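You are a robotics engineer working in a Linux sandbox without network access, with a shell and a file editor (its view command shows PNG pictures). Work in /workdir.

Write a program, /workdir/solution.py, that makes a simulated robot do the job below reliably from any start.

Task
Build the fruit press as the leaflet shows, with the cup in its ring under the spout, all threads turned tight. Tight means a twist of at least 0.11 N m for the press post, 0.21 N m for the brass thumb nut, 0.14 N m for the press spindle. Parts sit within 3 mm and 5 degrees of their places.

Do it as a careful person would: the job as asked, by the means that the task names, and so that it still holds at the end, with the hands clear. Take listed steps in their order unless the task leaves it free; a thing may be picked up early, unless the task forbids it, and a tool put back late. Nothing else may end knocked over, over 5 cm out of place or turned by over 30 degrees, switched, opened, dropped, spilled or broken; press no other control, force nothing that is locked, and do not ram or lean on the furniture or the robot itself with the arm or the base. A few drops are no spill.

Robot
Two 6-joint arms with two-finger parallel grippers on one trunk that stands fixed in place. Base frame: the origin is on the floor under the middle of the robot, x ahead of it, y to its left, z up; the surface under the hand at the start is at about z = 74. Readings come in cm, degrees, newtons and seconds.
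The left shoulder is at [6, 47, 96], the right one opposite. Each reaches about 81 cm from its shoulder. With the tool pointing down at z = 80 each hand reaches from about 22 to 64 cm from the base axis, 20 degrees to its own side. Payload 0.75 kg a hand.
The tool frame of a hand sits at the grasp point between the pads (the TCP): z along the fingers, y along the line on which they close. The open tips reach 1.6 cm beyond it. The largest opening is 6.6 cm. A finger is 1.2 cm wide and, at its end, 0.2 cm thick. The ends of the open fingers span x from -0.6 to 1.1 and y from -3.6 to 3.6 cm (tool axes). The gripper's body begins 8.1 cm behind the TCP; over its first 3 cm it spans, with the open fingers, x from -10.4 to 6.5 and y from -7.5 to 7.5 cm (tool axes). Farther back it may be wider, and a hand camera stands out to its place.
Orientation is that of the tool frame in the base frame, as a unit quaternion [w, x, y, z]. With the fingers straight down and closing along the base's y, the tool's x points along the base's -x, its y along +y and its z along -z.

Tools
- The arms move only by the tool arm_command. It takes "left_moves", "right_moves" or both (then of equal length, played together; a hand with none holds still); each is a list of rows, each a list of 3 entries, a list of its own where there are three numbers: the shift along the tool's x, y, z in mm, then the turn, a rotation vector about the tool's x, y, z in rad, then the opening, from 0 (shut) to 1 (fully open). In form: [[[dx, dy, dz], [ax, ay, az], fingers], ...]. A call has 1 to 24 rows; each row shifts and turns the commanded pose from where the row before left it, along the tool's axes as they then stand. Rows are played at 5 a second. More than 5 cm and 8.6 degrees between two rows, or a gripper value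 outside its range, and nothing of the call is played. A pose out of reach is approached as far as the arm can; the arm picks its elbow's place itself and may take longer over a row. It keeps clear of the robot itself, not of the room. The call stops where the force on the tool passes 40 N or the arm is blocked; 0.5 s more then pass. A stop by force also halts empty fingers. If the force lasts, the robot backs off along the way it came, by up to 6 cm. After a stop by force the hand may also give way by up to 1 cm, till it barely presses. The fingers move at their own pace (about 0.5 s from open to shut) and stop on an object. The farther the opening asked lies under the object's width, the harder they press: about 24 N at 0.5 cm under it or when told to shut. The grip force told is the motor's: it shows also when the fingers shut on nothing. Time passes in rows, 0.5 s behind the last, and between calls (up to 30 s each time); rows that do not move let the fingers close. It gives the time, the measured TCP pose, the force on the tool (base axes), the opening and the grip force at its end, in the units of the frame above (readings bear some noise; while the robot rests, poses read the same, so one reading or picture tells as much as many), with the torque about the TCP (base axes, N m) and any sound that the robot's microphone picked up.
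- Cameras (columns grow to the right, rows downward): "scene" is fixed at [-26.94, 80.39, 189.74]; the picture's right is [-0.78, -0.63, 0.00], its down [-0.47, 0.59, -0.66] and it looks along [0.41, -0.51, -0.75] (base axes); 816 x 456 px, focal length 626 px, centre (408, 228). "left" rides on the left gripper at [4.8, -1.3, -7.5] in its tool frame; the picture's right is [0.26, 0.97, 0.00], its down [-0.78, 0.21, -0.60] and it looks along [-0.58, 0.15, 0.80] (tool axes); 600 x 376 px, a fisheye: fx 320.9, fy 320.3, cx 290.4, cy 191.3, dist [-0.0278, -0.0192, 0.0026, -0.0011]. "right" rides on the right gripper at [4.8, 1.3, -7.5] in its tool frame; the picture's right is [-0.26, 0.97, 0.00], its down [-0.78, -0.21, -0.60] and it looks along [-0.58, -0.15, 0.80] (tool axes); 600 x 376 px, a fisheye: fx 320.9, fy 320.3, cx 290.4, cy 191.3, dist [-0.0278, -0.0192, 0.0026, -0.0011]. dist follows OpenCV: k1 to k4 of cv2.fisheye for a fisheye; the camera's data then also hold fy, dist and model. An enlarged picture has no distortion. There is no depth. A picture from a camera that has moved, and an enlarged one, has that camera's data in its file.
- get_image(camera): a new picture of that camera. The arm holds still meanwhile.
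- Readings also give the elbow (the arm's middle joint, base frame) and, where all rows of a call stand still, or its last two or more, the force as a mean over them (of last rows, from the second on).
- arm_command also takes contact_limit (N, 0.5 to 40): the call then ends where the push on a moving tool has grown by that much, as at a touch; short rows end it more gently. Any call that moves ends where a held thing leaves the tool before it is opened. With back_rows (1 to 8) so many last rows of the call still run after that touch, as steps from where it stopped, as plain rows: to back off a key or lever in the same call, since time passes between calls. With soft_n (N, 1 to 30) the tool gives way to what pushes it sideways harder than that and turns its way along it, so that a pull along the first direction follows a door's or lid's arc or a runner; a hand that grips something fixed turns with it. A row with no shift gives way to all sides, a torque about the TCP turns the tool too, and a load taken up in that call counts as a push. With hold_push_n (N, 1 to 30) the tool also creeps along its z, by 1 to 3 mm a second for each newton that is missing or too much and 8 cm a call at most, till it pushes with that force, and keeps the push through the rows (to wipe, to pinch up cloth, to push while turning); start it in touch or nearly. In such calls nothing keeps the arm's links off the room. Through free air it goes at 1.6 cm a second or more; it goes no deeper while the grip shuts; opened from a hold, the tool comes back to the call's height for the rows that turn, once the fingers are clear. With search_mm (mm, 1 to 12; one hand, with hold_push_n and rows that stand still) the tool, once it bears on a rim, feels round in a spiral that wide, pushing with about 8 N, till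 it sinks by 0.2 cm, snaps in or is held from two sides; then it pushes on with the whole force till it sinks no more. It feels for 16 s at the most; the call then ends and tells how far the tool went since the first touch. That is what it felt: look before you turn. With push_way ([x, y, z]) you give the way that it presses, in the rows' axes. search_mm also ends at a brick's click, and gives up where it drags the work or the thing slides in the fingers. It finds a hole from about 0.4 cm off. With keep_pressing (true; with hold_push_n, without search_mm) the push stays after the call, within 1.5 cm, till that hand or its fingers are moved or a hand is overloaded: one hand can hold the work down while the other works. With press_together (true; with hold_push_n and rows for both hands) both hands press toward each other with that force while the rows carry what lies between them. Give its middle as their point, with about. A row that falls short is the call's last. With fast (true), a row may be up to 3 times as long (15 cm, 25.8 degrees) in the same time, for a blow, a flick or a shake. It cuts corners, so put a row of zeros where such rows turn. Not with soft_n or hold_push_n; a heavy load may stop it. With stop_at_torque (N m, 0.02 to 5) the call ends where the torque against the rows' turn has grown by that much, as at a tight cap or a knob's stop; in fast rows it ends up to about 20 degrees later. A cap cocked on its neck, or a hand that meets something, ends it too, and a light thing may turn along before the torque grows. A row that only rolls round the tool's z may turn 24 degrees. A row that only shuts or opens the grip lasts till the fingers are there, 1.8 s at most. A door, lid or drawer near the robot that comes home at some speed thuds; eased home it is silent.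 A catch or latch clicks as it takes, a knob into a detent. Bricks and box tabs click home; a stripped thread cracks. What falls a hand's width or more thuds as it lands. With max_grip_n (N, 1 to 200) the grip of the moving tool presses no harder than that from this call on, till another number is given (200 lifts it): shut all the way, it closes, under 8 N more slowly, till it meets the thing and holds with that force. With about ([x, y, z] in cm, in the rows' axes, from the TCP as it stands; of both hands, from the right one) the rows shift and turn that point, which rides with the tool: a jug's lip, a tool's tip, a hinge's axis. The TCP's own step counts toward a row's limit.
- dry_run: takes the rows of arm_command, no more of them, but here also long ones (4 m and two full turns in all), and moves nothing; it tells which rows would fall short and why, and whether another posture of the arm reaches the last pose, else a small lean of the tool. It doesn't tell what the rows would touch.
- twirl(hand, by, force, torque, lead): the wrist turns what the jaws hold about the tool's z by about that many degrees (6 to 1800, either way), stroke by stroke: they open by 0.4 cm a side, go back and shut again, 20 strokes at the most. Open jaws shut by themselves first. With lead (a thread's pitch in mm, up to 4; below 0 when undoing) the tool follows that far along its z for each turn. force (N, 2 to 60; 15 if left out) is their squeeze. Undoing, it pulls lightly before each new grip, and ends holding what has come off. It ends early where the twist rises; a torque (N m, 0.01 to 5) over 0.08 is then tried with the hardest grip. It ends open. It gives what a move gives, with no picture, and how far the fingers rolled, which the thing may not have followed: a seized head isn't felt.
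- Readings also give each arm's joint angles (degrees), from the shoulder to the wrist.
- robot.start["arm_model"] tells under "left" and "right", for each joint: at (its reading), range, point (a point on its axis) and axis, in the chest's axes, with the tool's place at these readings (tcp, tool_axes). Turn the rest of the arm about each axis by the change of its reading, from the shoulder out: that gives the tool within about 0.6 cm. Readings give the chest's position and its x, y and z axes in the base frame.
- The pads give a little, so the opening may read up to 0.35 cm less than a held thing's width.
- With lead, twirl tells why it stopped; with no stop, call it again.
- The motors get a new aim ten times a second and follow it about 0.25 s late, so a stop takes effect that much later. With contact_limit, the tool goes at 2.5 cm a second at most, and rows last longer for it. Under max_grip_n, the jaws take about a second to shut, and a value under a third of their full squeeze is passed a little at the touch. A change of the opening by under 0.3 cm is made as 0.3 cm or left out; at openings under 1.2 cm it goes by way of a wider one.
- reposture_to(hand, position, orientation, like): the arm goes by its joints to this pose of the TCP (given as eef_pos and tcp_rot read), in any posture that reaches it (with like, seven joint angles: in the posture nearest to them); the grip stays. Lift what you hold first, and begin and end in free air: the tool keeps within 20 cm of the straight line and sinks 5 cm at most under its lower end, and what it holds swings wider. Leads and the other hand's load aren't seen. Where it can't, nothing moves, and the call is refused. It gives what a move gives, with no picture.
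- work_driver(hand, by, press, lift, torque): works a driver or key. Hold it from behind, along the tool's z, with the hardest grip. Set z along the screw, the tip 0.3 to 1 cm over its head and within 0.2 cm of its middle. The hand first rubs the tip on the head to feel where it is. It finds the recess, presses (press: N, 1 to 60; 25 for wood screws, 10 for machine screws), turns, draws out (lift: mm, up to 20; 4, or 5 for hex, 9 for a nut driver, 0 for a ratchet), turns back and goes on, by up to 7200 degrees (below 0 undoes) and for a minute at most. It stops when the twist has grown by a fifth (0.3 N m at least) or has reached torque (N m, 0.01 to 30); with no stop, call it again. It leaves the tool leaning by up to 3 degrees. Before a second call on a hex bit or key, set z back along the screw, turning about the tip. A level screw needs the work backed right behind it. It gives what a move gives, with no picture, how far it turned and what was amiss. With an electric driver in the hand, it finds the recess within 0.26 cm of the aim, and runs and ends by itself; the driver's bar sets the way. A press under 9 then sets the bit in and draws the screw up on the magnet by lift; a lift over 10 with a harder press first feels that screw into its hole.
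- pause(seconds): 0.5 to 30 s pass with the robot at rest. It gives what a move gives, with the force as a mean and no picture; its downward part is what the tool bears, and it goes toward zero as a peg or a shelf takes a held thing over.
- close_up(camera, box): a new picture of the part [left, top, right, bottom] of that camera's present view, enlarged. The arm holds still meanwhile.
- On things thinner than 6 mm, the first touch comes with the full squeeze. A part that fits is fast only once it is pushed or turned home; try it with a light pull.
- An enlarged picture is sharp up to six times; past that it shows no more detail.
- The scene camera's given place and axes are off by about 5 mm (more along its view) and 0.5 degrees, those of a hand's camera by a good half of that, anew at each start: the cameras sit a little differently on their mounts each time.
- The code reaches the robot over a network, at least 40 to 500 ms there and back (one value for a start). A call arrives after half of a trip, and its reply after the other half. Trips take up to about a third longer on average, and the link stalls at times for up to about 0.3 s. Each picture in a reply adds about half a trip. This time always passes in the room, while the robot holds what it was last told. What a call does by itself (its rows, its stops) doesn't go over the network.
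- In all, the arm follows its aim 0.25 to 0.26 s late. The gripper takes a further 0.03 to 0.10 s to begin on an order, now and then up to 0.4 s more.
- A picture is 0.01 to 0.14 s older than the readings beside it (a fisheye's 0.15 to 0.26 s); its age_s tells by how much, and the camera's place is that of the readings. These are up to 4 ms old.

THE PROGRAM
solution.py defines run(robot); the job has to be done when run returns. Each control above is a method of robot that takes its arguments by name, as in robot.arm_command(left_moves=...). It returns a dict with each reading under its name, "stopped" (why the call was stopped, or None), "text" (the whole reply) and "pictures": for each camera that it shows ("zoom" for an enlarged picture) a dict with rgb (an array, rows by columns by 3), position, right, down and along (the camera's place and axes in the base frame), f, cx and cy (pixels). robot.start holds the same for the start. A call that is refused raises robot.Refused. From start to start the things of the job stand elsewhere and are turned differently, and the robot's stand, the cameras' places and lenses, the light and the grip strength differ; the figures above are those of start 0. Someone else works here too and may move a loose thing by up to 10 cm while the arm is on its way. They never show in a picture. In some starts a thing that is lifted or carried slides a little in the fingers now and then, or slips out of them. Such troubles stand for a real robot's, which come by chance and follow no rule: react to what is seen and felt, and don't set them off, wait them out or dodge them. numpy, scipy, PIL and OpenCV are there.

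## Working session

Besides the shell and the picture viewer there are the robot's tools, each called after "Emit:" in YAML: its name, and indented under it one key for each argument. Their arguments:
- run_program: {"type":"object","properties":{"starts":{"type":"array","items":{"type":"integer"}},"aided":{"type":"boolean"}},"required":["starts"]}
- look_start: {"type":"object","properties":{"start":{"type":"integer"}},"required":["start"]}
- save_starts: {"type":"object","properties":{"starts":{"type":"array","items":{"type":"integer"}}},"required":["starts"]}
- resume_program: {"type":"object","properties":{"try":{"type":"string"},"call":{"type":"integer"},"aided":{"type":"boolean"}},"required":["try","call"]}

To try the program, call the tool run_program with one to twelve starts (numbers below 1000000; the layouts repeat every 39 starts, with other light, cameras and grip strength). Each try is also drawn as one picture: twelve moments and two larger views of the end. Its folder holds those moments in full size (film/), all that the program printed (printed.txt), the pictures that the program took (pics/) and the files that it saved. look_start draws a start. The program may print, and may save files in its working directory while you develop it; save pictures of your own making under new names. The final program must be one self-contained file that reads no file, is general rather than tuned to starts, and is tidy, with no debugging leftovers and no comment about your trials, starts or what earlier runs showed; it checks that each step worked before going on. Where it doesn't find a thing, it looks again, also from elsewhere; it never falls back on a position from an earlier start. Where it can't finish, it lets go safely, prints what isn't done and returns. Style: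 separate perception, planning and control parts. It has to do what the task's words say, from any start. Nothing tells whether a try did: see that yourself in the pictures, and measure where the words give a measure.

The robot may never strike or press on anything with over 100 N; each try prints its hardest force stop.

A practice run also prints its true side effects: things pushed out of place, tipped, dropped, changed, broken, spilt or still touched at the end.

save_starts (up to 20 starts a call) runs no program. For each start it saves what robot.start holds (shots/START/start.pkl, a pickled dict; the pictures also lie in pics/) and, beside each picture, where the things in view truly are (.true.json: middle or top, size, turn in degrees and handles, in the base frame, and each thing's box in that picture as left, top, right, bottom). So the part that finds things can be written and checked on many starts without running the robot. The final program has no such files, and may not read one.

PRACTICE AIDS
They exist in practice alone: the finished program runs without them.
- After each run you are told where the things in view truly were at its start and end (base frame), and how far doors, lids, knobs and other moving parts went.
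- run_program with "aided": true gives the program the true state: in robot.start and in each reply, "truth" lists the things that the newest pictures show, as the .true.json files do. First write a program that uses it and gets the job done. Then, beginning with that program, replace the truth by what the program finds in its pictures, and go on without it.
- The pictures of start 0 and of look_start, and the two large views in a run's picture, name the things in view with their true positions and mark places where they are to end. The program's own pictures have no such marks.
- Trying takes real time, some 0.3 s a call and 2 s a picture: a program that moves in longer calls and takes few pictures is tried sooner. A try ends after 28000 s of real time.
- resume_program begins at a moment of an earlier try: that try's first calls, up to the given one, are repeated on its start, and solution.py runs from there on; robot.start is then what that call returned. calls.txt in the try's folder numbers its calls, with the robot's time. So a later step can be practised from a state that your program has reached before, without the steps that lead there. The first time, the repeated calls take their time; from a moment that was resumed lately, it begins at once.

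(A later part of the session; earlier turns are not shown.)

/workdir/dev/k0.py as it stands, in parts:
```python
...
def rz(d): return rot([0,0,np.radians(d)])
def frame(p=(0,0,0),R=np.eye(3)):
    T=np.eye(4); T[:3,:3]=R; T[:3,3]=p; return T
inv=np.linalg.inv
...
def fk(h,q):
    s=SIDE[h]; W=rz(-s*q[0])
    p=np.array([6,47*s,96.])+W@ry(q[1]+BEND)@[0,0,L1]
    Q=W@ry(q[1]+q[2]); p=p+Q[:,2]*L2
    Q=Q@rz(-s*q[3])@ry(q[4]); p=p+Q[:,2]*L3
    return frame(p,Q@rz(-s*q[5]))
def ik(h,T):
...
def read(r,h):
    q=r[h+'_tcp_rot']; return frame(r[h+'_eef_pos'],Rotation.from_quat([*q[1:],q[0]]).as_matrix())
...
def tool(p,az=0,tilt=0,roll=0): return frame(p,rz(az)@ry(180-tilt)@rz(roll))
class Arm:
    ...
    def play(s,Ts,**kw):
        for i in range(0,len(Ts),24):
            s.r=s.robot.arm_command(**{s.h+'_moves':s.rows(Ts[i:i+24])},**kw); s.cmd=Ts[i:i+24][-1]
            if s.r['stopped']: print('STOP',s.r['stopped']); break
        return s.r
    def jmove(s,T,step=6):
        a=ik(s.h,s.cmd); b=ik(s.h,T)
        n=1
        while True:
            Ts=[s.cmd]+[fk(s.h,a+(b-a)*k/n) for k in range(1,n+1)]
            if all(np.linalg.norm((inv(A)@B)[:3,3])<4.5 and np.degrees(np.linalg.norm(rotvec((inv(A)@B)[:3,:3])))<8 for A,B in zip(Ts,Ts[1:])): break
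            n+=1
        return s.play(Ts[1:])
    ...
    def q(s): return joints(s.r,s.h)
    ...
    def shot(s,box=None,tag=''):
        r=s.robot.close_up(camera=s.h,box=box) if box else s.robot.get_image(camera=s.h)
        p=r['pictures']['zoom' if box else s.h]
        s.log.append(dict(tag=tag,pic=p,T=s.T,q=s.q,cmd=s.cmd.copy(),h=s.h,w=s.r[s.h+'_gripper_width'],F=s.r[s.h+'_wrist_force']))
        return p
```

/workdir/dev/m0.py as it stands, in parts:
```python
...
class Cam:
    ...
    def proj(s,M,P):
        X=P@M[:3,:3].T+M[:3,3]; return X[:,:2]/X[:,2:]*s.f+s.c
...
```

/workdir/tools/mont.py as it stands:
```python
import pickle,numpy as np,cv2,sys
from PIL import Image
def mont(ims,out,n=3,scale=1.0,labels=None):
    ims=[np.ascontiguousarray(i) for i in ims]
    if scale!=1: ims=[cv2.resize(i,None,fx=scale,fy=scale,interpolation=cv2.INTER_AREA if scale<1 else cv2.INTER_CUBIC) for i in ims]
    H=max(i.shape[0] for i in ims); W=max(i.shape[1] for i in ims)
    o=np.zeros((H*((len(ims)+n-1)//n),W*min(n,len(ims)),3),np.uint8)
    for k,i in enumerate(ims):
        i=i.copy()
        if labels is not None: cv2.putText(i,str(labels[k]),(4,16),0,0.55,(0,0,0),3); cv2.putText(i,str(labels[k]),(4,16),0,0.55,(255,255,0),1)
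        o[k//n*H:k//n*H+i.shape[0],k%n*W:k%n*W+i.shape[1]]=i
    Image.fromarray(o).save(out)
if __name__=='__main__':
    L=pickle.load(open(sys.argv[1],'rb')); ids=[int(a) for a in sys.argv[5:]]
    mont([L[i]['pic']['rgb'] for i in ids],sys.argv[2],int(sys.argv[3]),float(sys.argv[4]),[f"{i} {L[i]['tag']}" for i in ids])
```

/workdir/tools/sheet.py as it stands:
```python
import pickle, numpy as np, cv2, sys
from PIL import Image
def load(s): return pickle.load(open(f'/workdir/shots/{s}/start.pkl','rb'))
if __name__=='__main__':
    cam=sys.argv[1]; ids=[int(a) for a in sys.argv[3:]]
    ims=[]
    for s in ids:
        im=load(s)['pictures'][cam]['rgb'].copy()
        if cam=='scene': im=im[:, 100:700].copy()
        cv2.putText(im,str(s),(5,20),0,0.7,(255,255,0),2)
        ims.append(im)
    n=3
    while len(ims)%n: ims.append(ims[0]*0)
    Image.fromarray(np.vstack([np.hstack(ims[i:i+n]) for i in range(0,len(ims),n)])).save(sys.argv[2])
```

View /workdir/view/a.png

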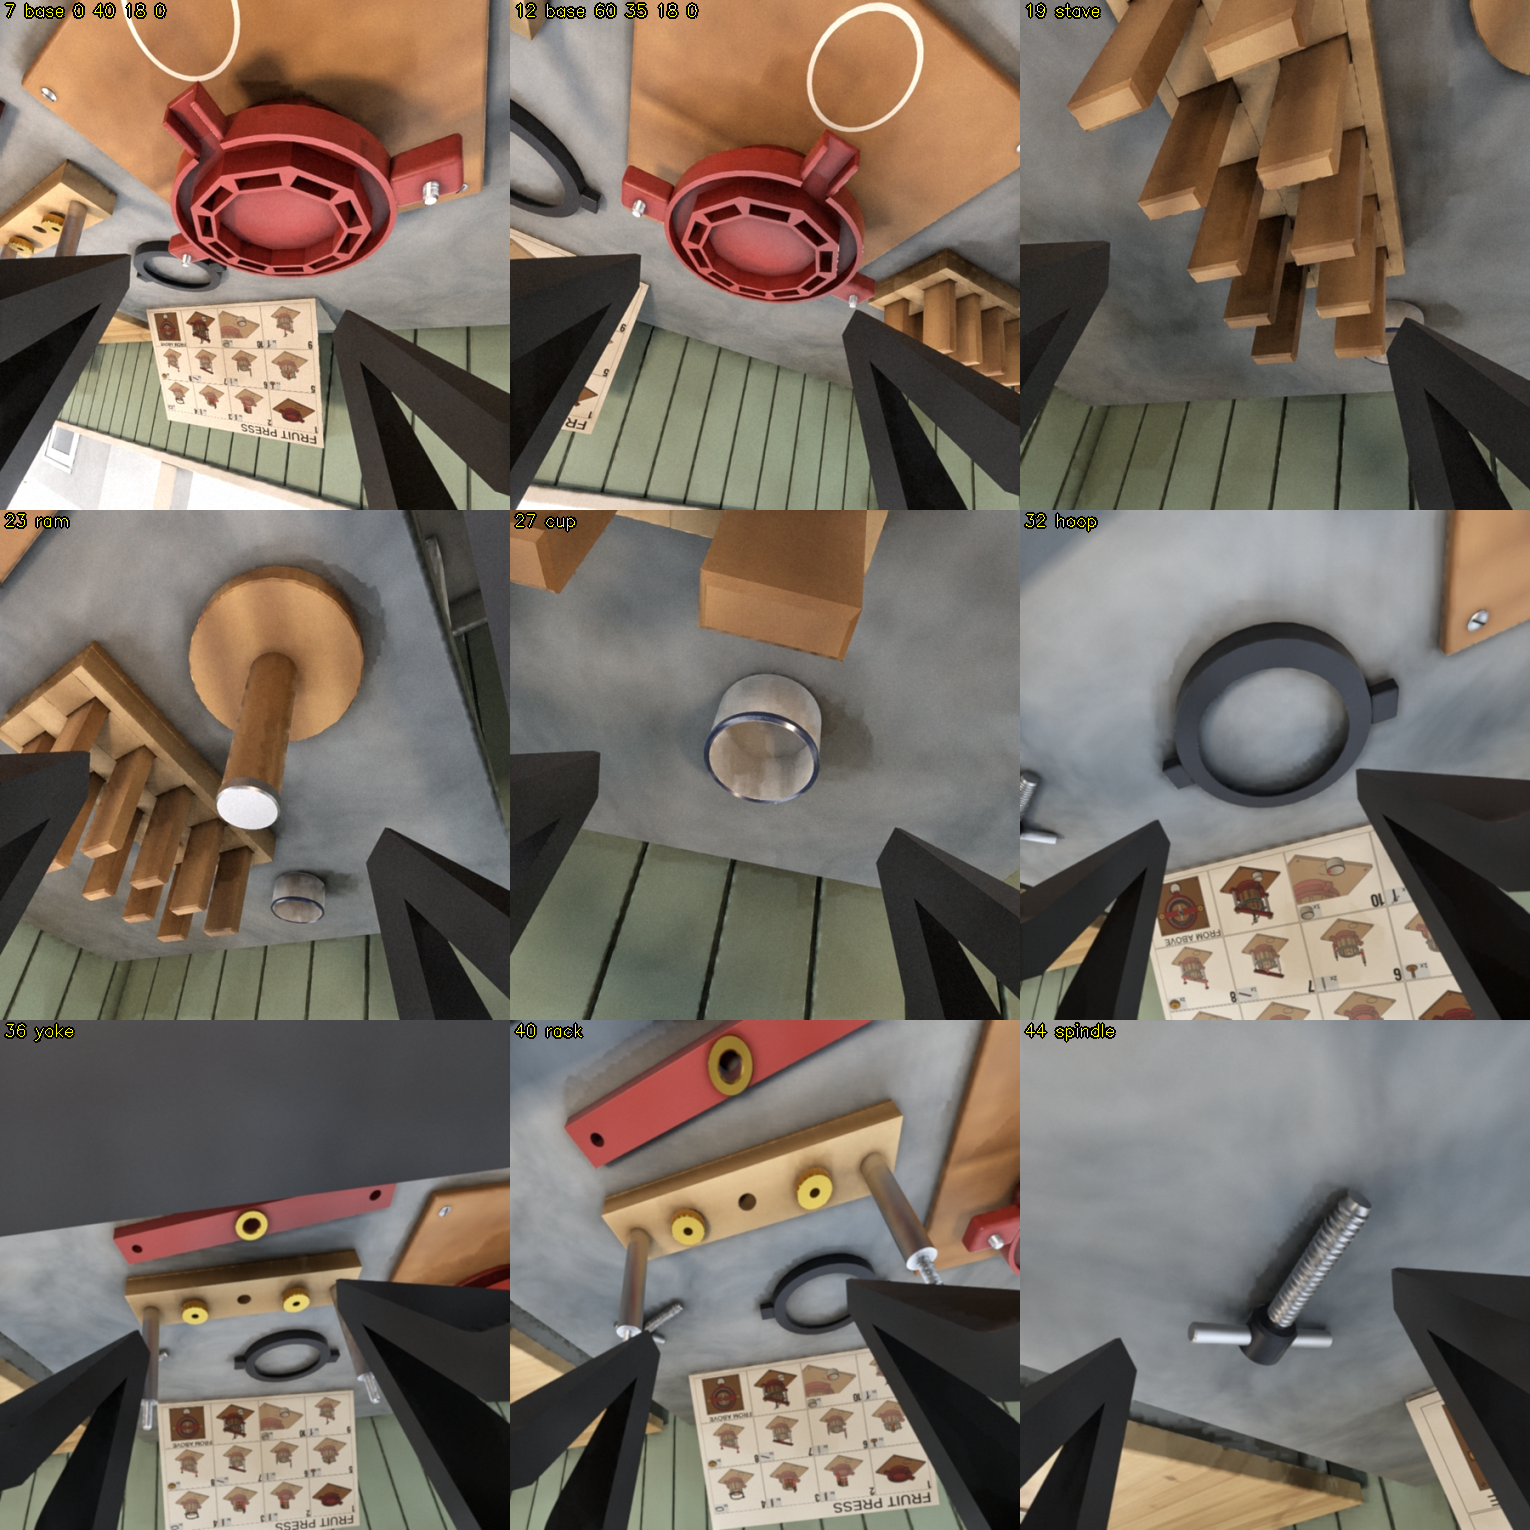

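```bash
cd /workdir; export OMP_NUM_THREADS=1 OPENBLAS_NUM_THREADS=1; cat > dev/e4.py <<'EOF'
def facing(h,p,eye,axis,sign):
    d=(np.array(eye)-p); d/=np.linalg.norm(d); best=None
    u=np.cross(d,[0,0,1.]); u/=np.linalg.norm(u); v=np.cross(d,u)
    for a in np.radians(np.arange(0,360,5)):
        R=np.zeros((3,3)); R[:,axis]=sign*d; R[:,(axis+1)%3]=u*np.cos(a)+v*np.sin(a); R[:,(axis+2)%3]=np.cross(R[:,axis],R[:,(axis+1)%3])
        T=frame(p,R); T[:3,3]+=R[:,2]*8; q=ik(h,T)
        if q is None or not(15<q[4]<120) or abs(q[3])>150 or abs(q[5])>170 or not 25<q[2]<165: continue
        c=abs(q[4]-70)+abs(q[3])*.3
        if best is None or c<best[0]: best=(c,T,q)
    return best
def sshot(A,tag,half=17):
    p=A.robot.start['pictures']['scene']; X=(A.T@[0,0,-8,1])[:3]-p['position']; z=X@p['along']; u=p['cx']+p['f']*(X@p['right'])/z; v=p['cy']+p['f']*(X@p['down'])/z; r=p['f']*half/z
    pic=A.robot.close_up(camera='scene',box=[int(max(0,u-r*1.79)),int(max(0,v-r)),int(min(816,u+r*1.79)),int(min(456,v+r))])['pictures']['zoom']
    A.log.append(dict(tag=tag,pic=pic,T=A.T,q=A.q,h=A.h,w=A.r[A.h+'_gripper_width']))
def run(robot):
    L=Arm(robot,'left'); Rr=Arm(robot,'right'); eye=robot.start['pictures']['scene']['position']
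    Rr.jmove(tool([25,-45,108])); L.jmove(tool([35,30,110]))
    for axis,sign in [(1,1),(1,-1),(0,1),(0,-1)]:
        b=facing('left',np.array([35,20,118.]),eye,axis,sign)
        if b is None: print('none',axis,sign); continue
        L.jmove(b[1])
        for o in (1.0,0.0) if axis==0 else (1.0,):
            L.open=o; L.play([L.cmd]*4); sshot(L,f'{axis} {sign} {o}')
        L.open=1.0
    L.jmove(tool([38,30,108],-20,0))
    for o in (1.0,0.6,0.3,0.0):
        L.open=o; L.play([L.cmd]*4); L.shot([100,60,500,376],f'open {o}')
    L.shot(None,'fish')
    # the right camera looks at the left fingers
    L.open=1.0; L.jmove(tool([38,8,108],-50,0,0)); 
    for az,tilt,roll in [(50,50,0),(90,50,0)]:
        T=tool([0,0,0],az,tilt,roll); cam=T@frame([4.8,1.3,-7.4]); look=T[:3,:3]@[-0.577,-0.153,0.8025]
        T[:3,3]=np.array([38,8,110])-look*26-cam[:3,3]
        print(ik('right',T),T[:3,3]); Rr.jmove(T); Rr.shot([200,90,400,290],'other'); Rr.log[-1]['TL']=L.T
    pickle.dump(L.log+Rr.log,open('log.pkl','wb'))
EOF
cat dev/k0.py dev/e4.py > solution.py; python - <<'EOF'
import sys; sys.path.insert(0,'tools')
from sheet import load
exec(open('solution.py').read())
d=load(34); eye=d['pictures']['scene']['position']; print(eye)
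for axis,sign in [(1,1),(1,-1),(0,1),(0,-1)]:
    b=facing('left',np.array([35,20,118.]),eye,axis,sign); print(axis,sign,None if b is None else (b[1][:3,3].round(1),b[2].round(0)))
EOF
```

```text
[-28.06 -75.39 178.38]
1 1 (array([ 41.6,  18.2, 122.1]), array([  52.,   -3.,  121., -147.,   69.,   -1.]))
1 -1 (array([ 35.3,  15.6, 111.4]), array([36., -2., 88., 27., 72.,  4.]))
0 1 (array([ 35.3,  15.6, 111.4]), array([36., -2., 88., 27., 72., 94.]))
0 -1 (array([ 35.3,  15.6, 111.4]), array([ 36.,  -2.,  88.,  27.,  72., -86.]))
```

```bash
cd /workdir; sed -i 's/for axis,sign in \[(1,1),(1,-1),(0,1),(0,-1)\]/for axis,sign in [(1,-1),(0,1),(0,-1)]/' dev/e4.py; python - <<'EOF'
s=open('/workdir/dev/e4.py').read()
s=s.replace("    L.jmove(tool([38,30,108],-20,0))","""    L.jmove(L.cmd@frame(R=rz(-45))); sshot(L,'diag')
    q=ik('left',L.cmd); q[5]=-170; L.jmove(fk('left',q)); sshot(L,'back')
    L.jmove(tool([38,30,108],-20,0))""")
open('/workdir/dev/e4.py','w').write(s)
EOF
cat dev/k0.py dev/e4.py > solution.py
```

```text
(no output)
```

Emit:
run_program:
  starts: [34]
  aided: true

```text
start 34: the program ran to its end; ended at 67 s after 34 calls; force stops 0; side effects: none; picture: runs/008_start34/film.png
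truly, at the start (base frame, cm): oak stave middle [39.5, 52.5, 79.7], turned -92.0 degrees; oak stave middle [39.4, 48.3, 79.7], turned -92.0 degrees; oak stave middle [39.3, 44.1, 79.7], turned -92.0 degrees; oak stave middle [39.2, 39.9, 79.7], turned -92.0 degrees; oak stave middle [39.1, 35.7, 79.7], turned -92.0 degrees; oak stave middle [45.1, 52.3, 79.7], turned -92.0 degrees; oak stave middle [45.0, 48.1, 79.7], turned -92.0 degrees; oak stave middle [44.9, 43.9, 79.7], turned -92.0 degrees; oak stave middle [44.8, 39.7, 79.7], turned -92.0 degrees; oak stave middle [44.7, 35.5, 79.7], turned -92.0 degrees; basket hoop middle [51.4, -10.1, 74.8], turned 174.0 degrees; pressing ram middle [27.9, 40.1, 79.6], turned -108.0 degrees; press yoke middle [24.8, -15.2, 75.0], turned -84.0 degrees; enamel juice cup middle [39.2, 63.2, 75.7], turned 60.0 degrees; press post middle [33.4, -6.0, 83.7], turned -91.0 degrees; brass thumb nut middle [33.4, -10.9, 77.5], turned -91.0 degrees
truly, at the end (base frame, cm): oak stave middle [39.5, 52.5, 79.7], turned -92.0 degrees; oak stave middle [39.4, 48.3, 79.7], turned -92.0 degrees; oak stave middle [39.3, 44.1, 79.7], turned -92.0 degrees; oak stave middle [39.2, 39.9, 79.7], turned -92.0 degrees; oak stave middle [39.1, 35.7, 79.7], turned -92.0 degrees; oak stave middle [45.1, 52.3, 79.7], turned -92.0 degrees; oak stave middle [45.0, 48.1, 79.7], turned -92.0 degrees; oak stave middle [44.9, 43.9, 79.7], turned -92.0 degrees; oak stave middle [44.8, 39.7, 79.7], turned -92.0 degrees; oak stave middle [44.7, 35.5, 79.7], turned -92.0 degrees; basket hoop middle [51.4, -10.1, 74.8], turned 174.0 degrees; pressing ram middle [27.9, 40.1, 79.6], turned -108.0 degrees; press yoke middle [24.8, -15.2, 75.0], turned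 -84.0 degrees; enamel juice cup middle [39.2, 63.2, 75.7], turned 60.0 degrees; press post middle [33.4, -6.0, 83.7], turned -91.0 degrees; brass thumb nut middle [33.4, -10.9, 77.5], turned -91.0 degrees
[ 73.88167036  -4.71621729  99.90899135 -28.26786275  40.90814609
  38.00251589] [ 25.10309414  -3.20370549 110.83994976]
[ 37.90368713   2.36251395  91.55695328  44.77937962  59.10641099
 -66.54178063] [ 35.322       -8.87250762 110.83994976]
```

```bash
cd /workdir; export OMP_NUM_THREADS=1 OPENBLAS_NUM_THREADS=1; python tools/mont.py runs/008_start34/log.pkl view/a.png 2 0.9 0 1 2 3 5 6;  python tools/mont.py runs/008_start34/log.pkl view/b.png 3 0.8 7 8 9 10 12 13
```

```text
(no output)
```

View /workdir/view/a.png

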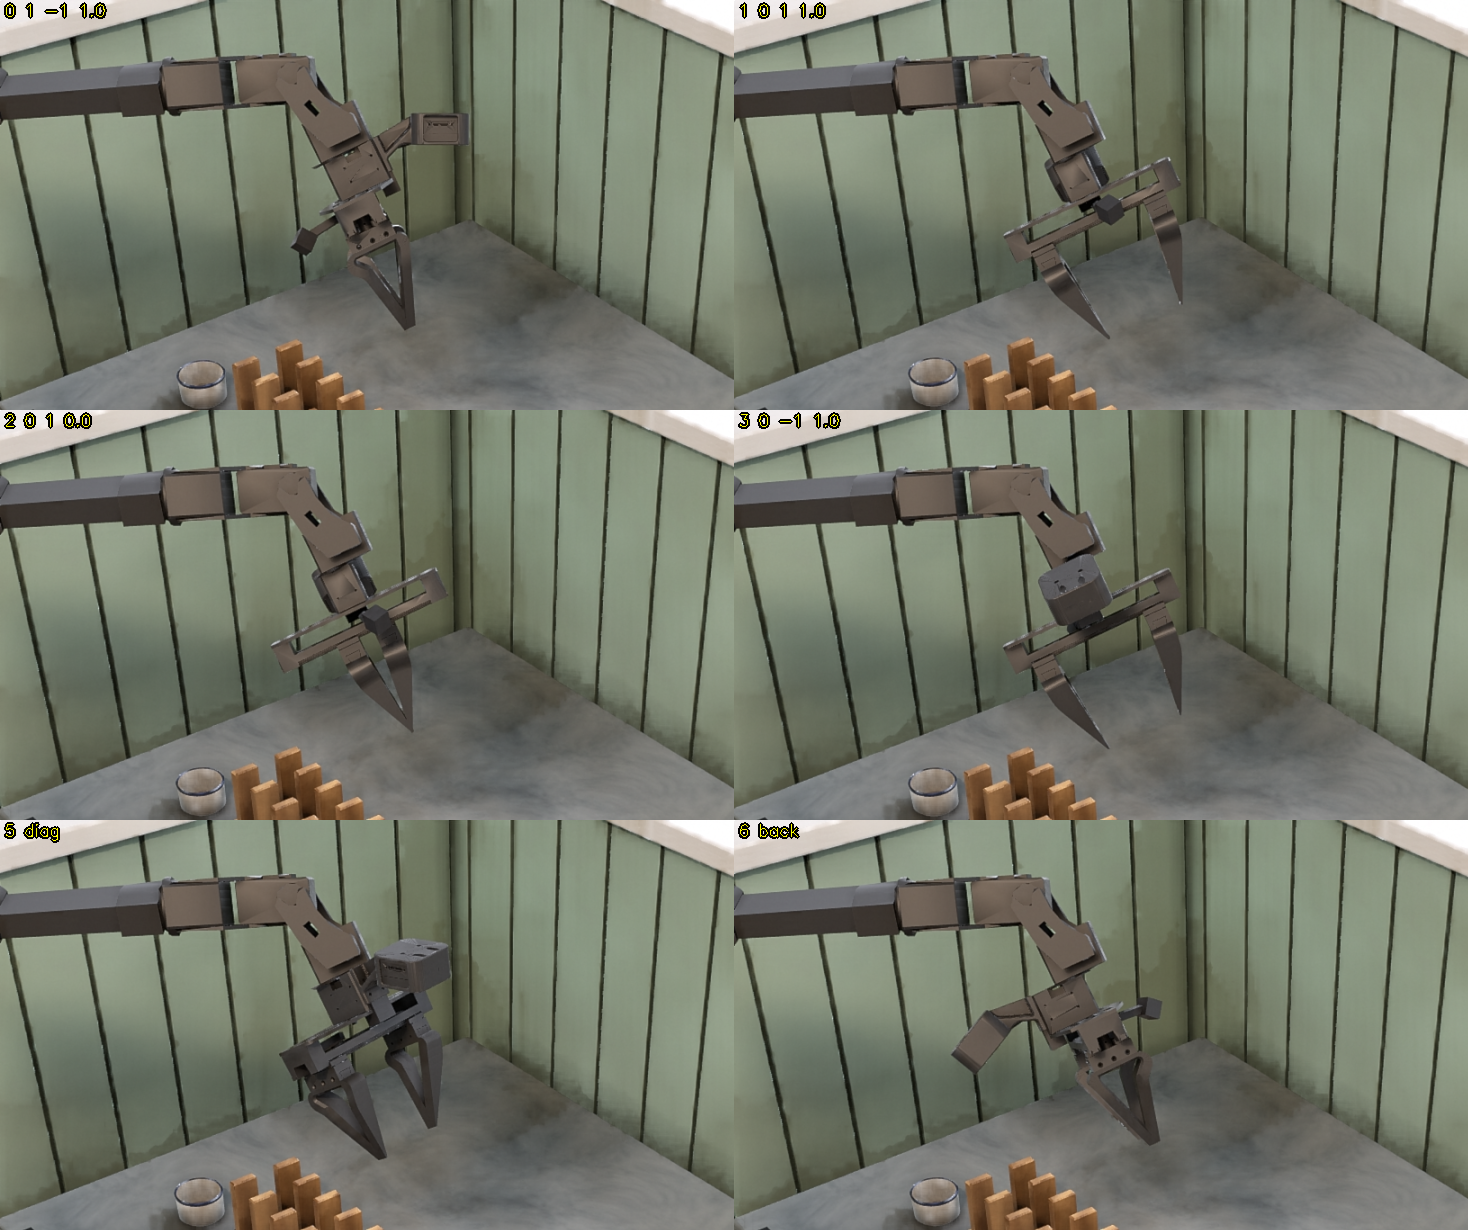

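View /workdir/view/b.png

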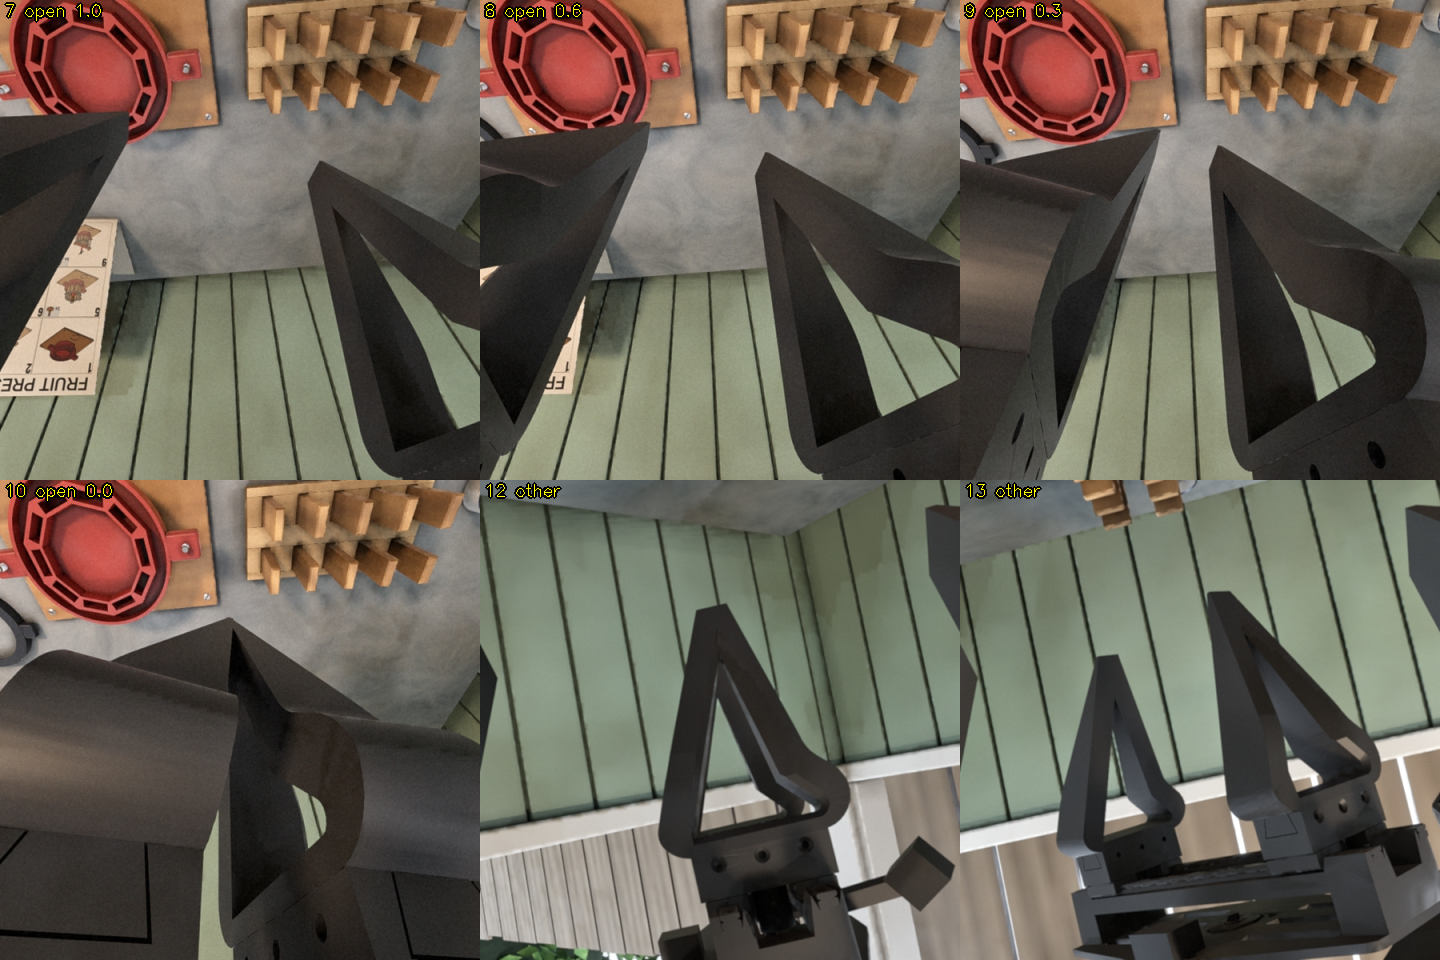

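```bash
cd /workdir/dev; export OMP_NUM_THREADS=1 OPENBLAS_NUM_THREADS=1; cat > t5.py <<'EOF'
from m0 import *
L=pickle.load(open('/workdir/runs/008_start34/log.pkl','rb'))
off=np.array([1.0,0,0.45,-2.5,-2.7,0.3])
def rect(l,ax,u0,u1,z0,z1,s,plane=0,T=None,cam=None):
    T=fk('left',ik('left',l['T'])+off) if T is None else T; c=cam or Cam(l['pic'])
    U,Z=np.meshgrid(np.arange(u0,u1,1/s),np.arange(z0,z1,1/s)); P=np.zeros((U.size,3)); P[:,ax]=U.ravel(); P[:,2]=Z.ravel(); P[:,1-ax]=plane
    uv=c.proj(inv(c.T)@T,P).reshape(*U.shape,2).astype(np.float32); im=cv2.remap(((c.rgb/255.)**.6*255).astype(np.uint8),uv[...,0],uv[...,1],cv2.INTER_CUBIC)
    for u in range(u0,u1):
        if u%2==0: x=int((u-u0)*s); im[:,x]=(im[:,x]*.5+np.array([127,127*(u!=0),0])).astype(np.uint8); cv2.putText(im,str(u),(x+1,10),0,.4,(0,0,255))
    for z in range(z0,z1):
        if z%2==0: y=int((z-z0)*s); im[y]=(im[y]*.5+np.array([127,127*(z!=0),0])).astype(np.uint8); cv2.putText(im,str(z),(0,y-1),0,.4,(0,0,255))
    return im
mont([rect(L[0],0,-14,9,-25,3,25),rect(L[1],1,-10,10,-25,3,25),rect(L[2],1,-10,10,-25,3,25)],'/workdir/view/a.png',3)
EOF
python t5.py
```

```text
(no output)
```

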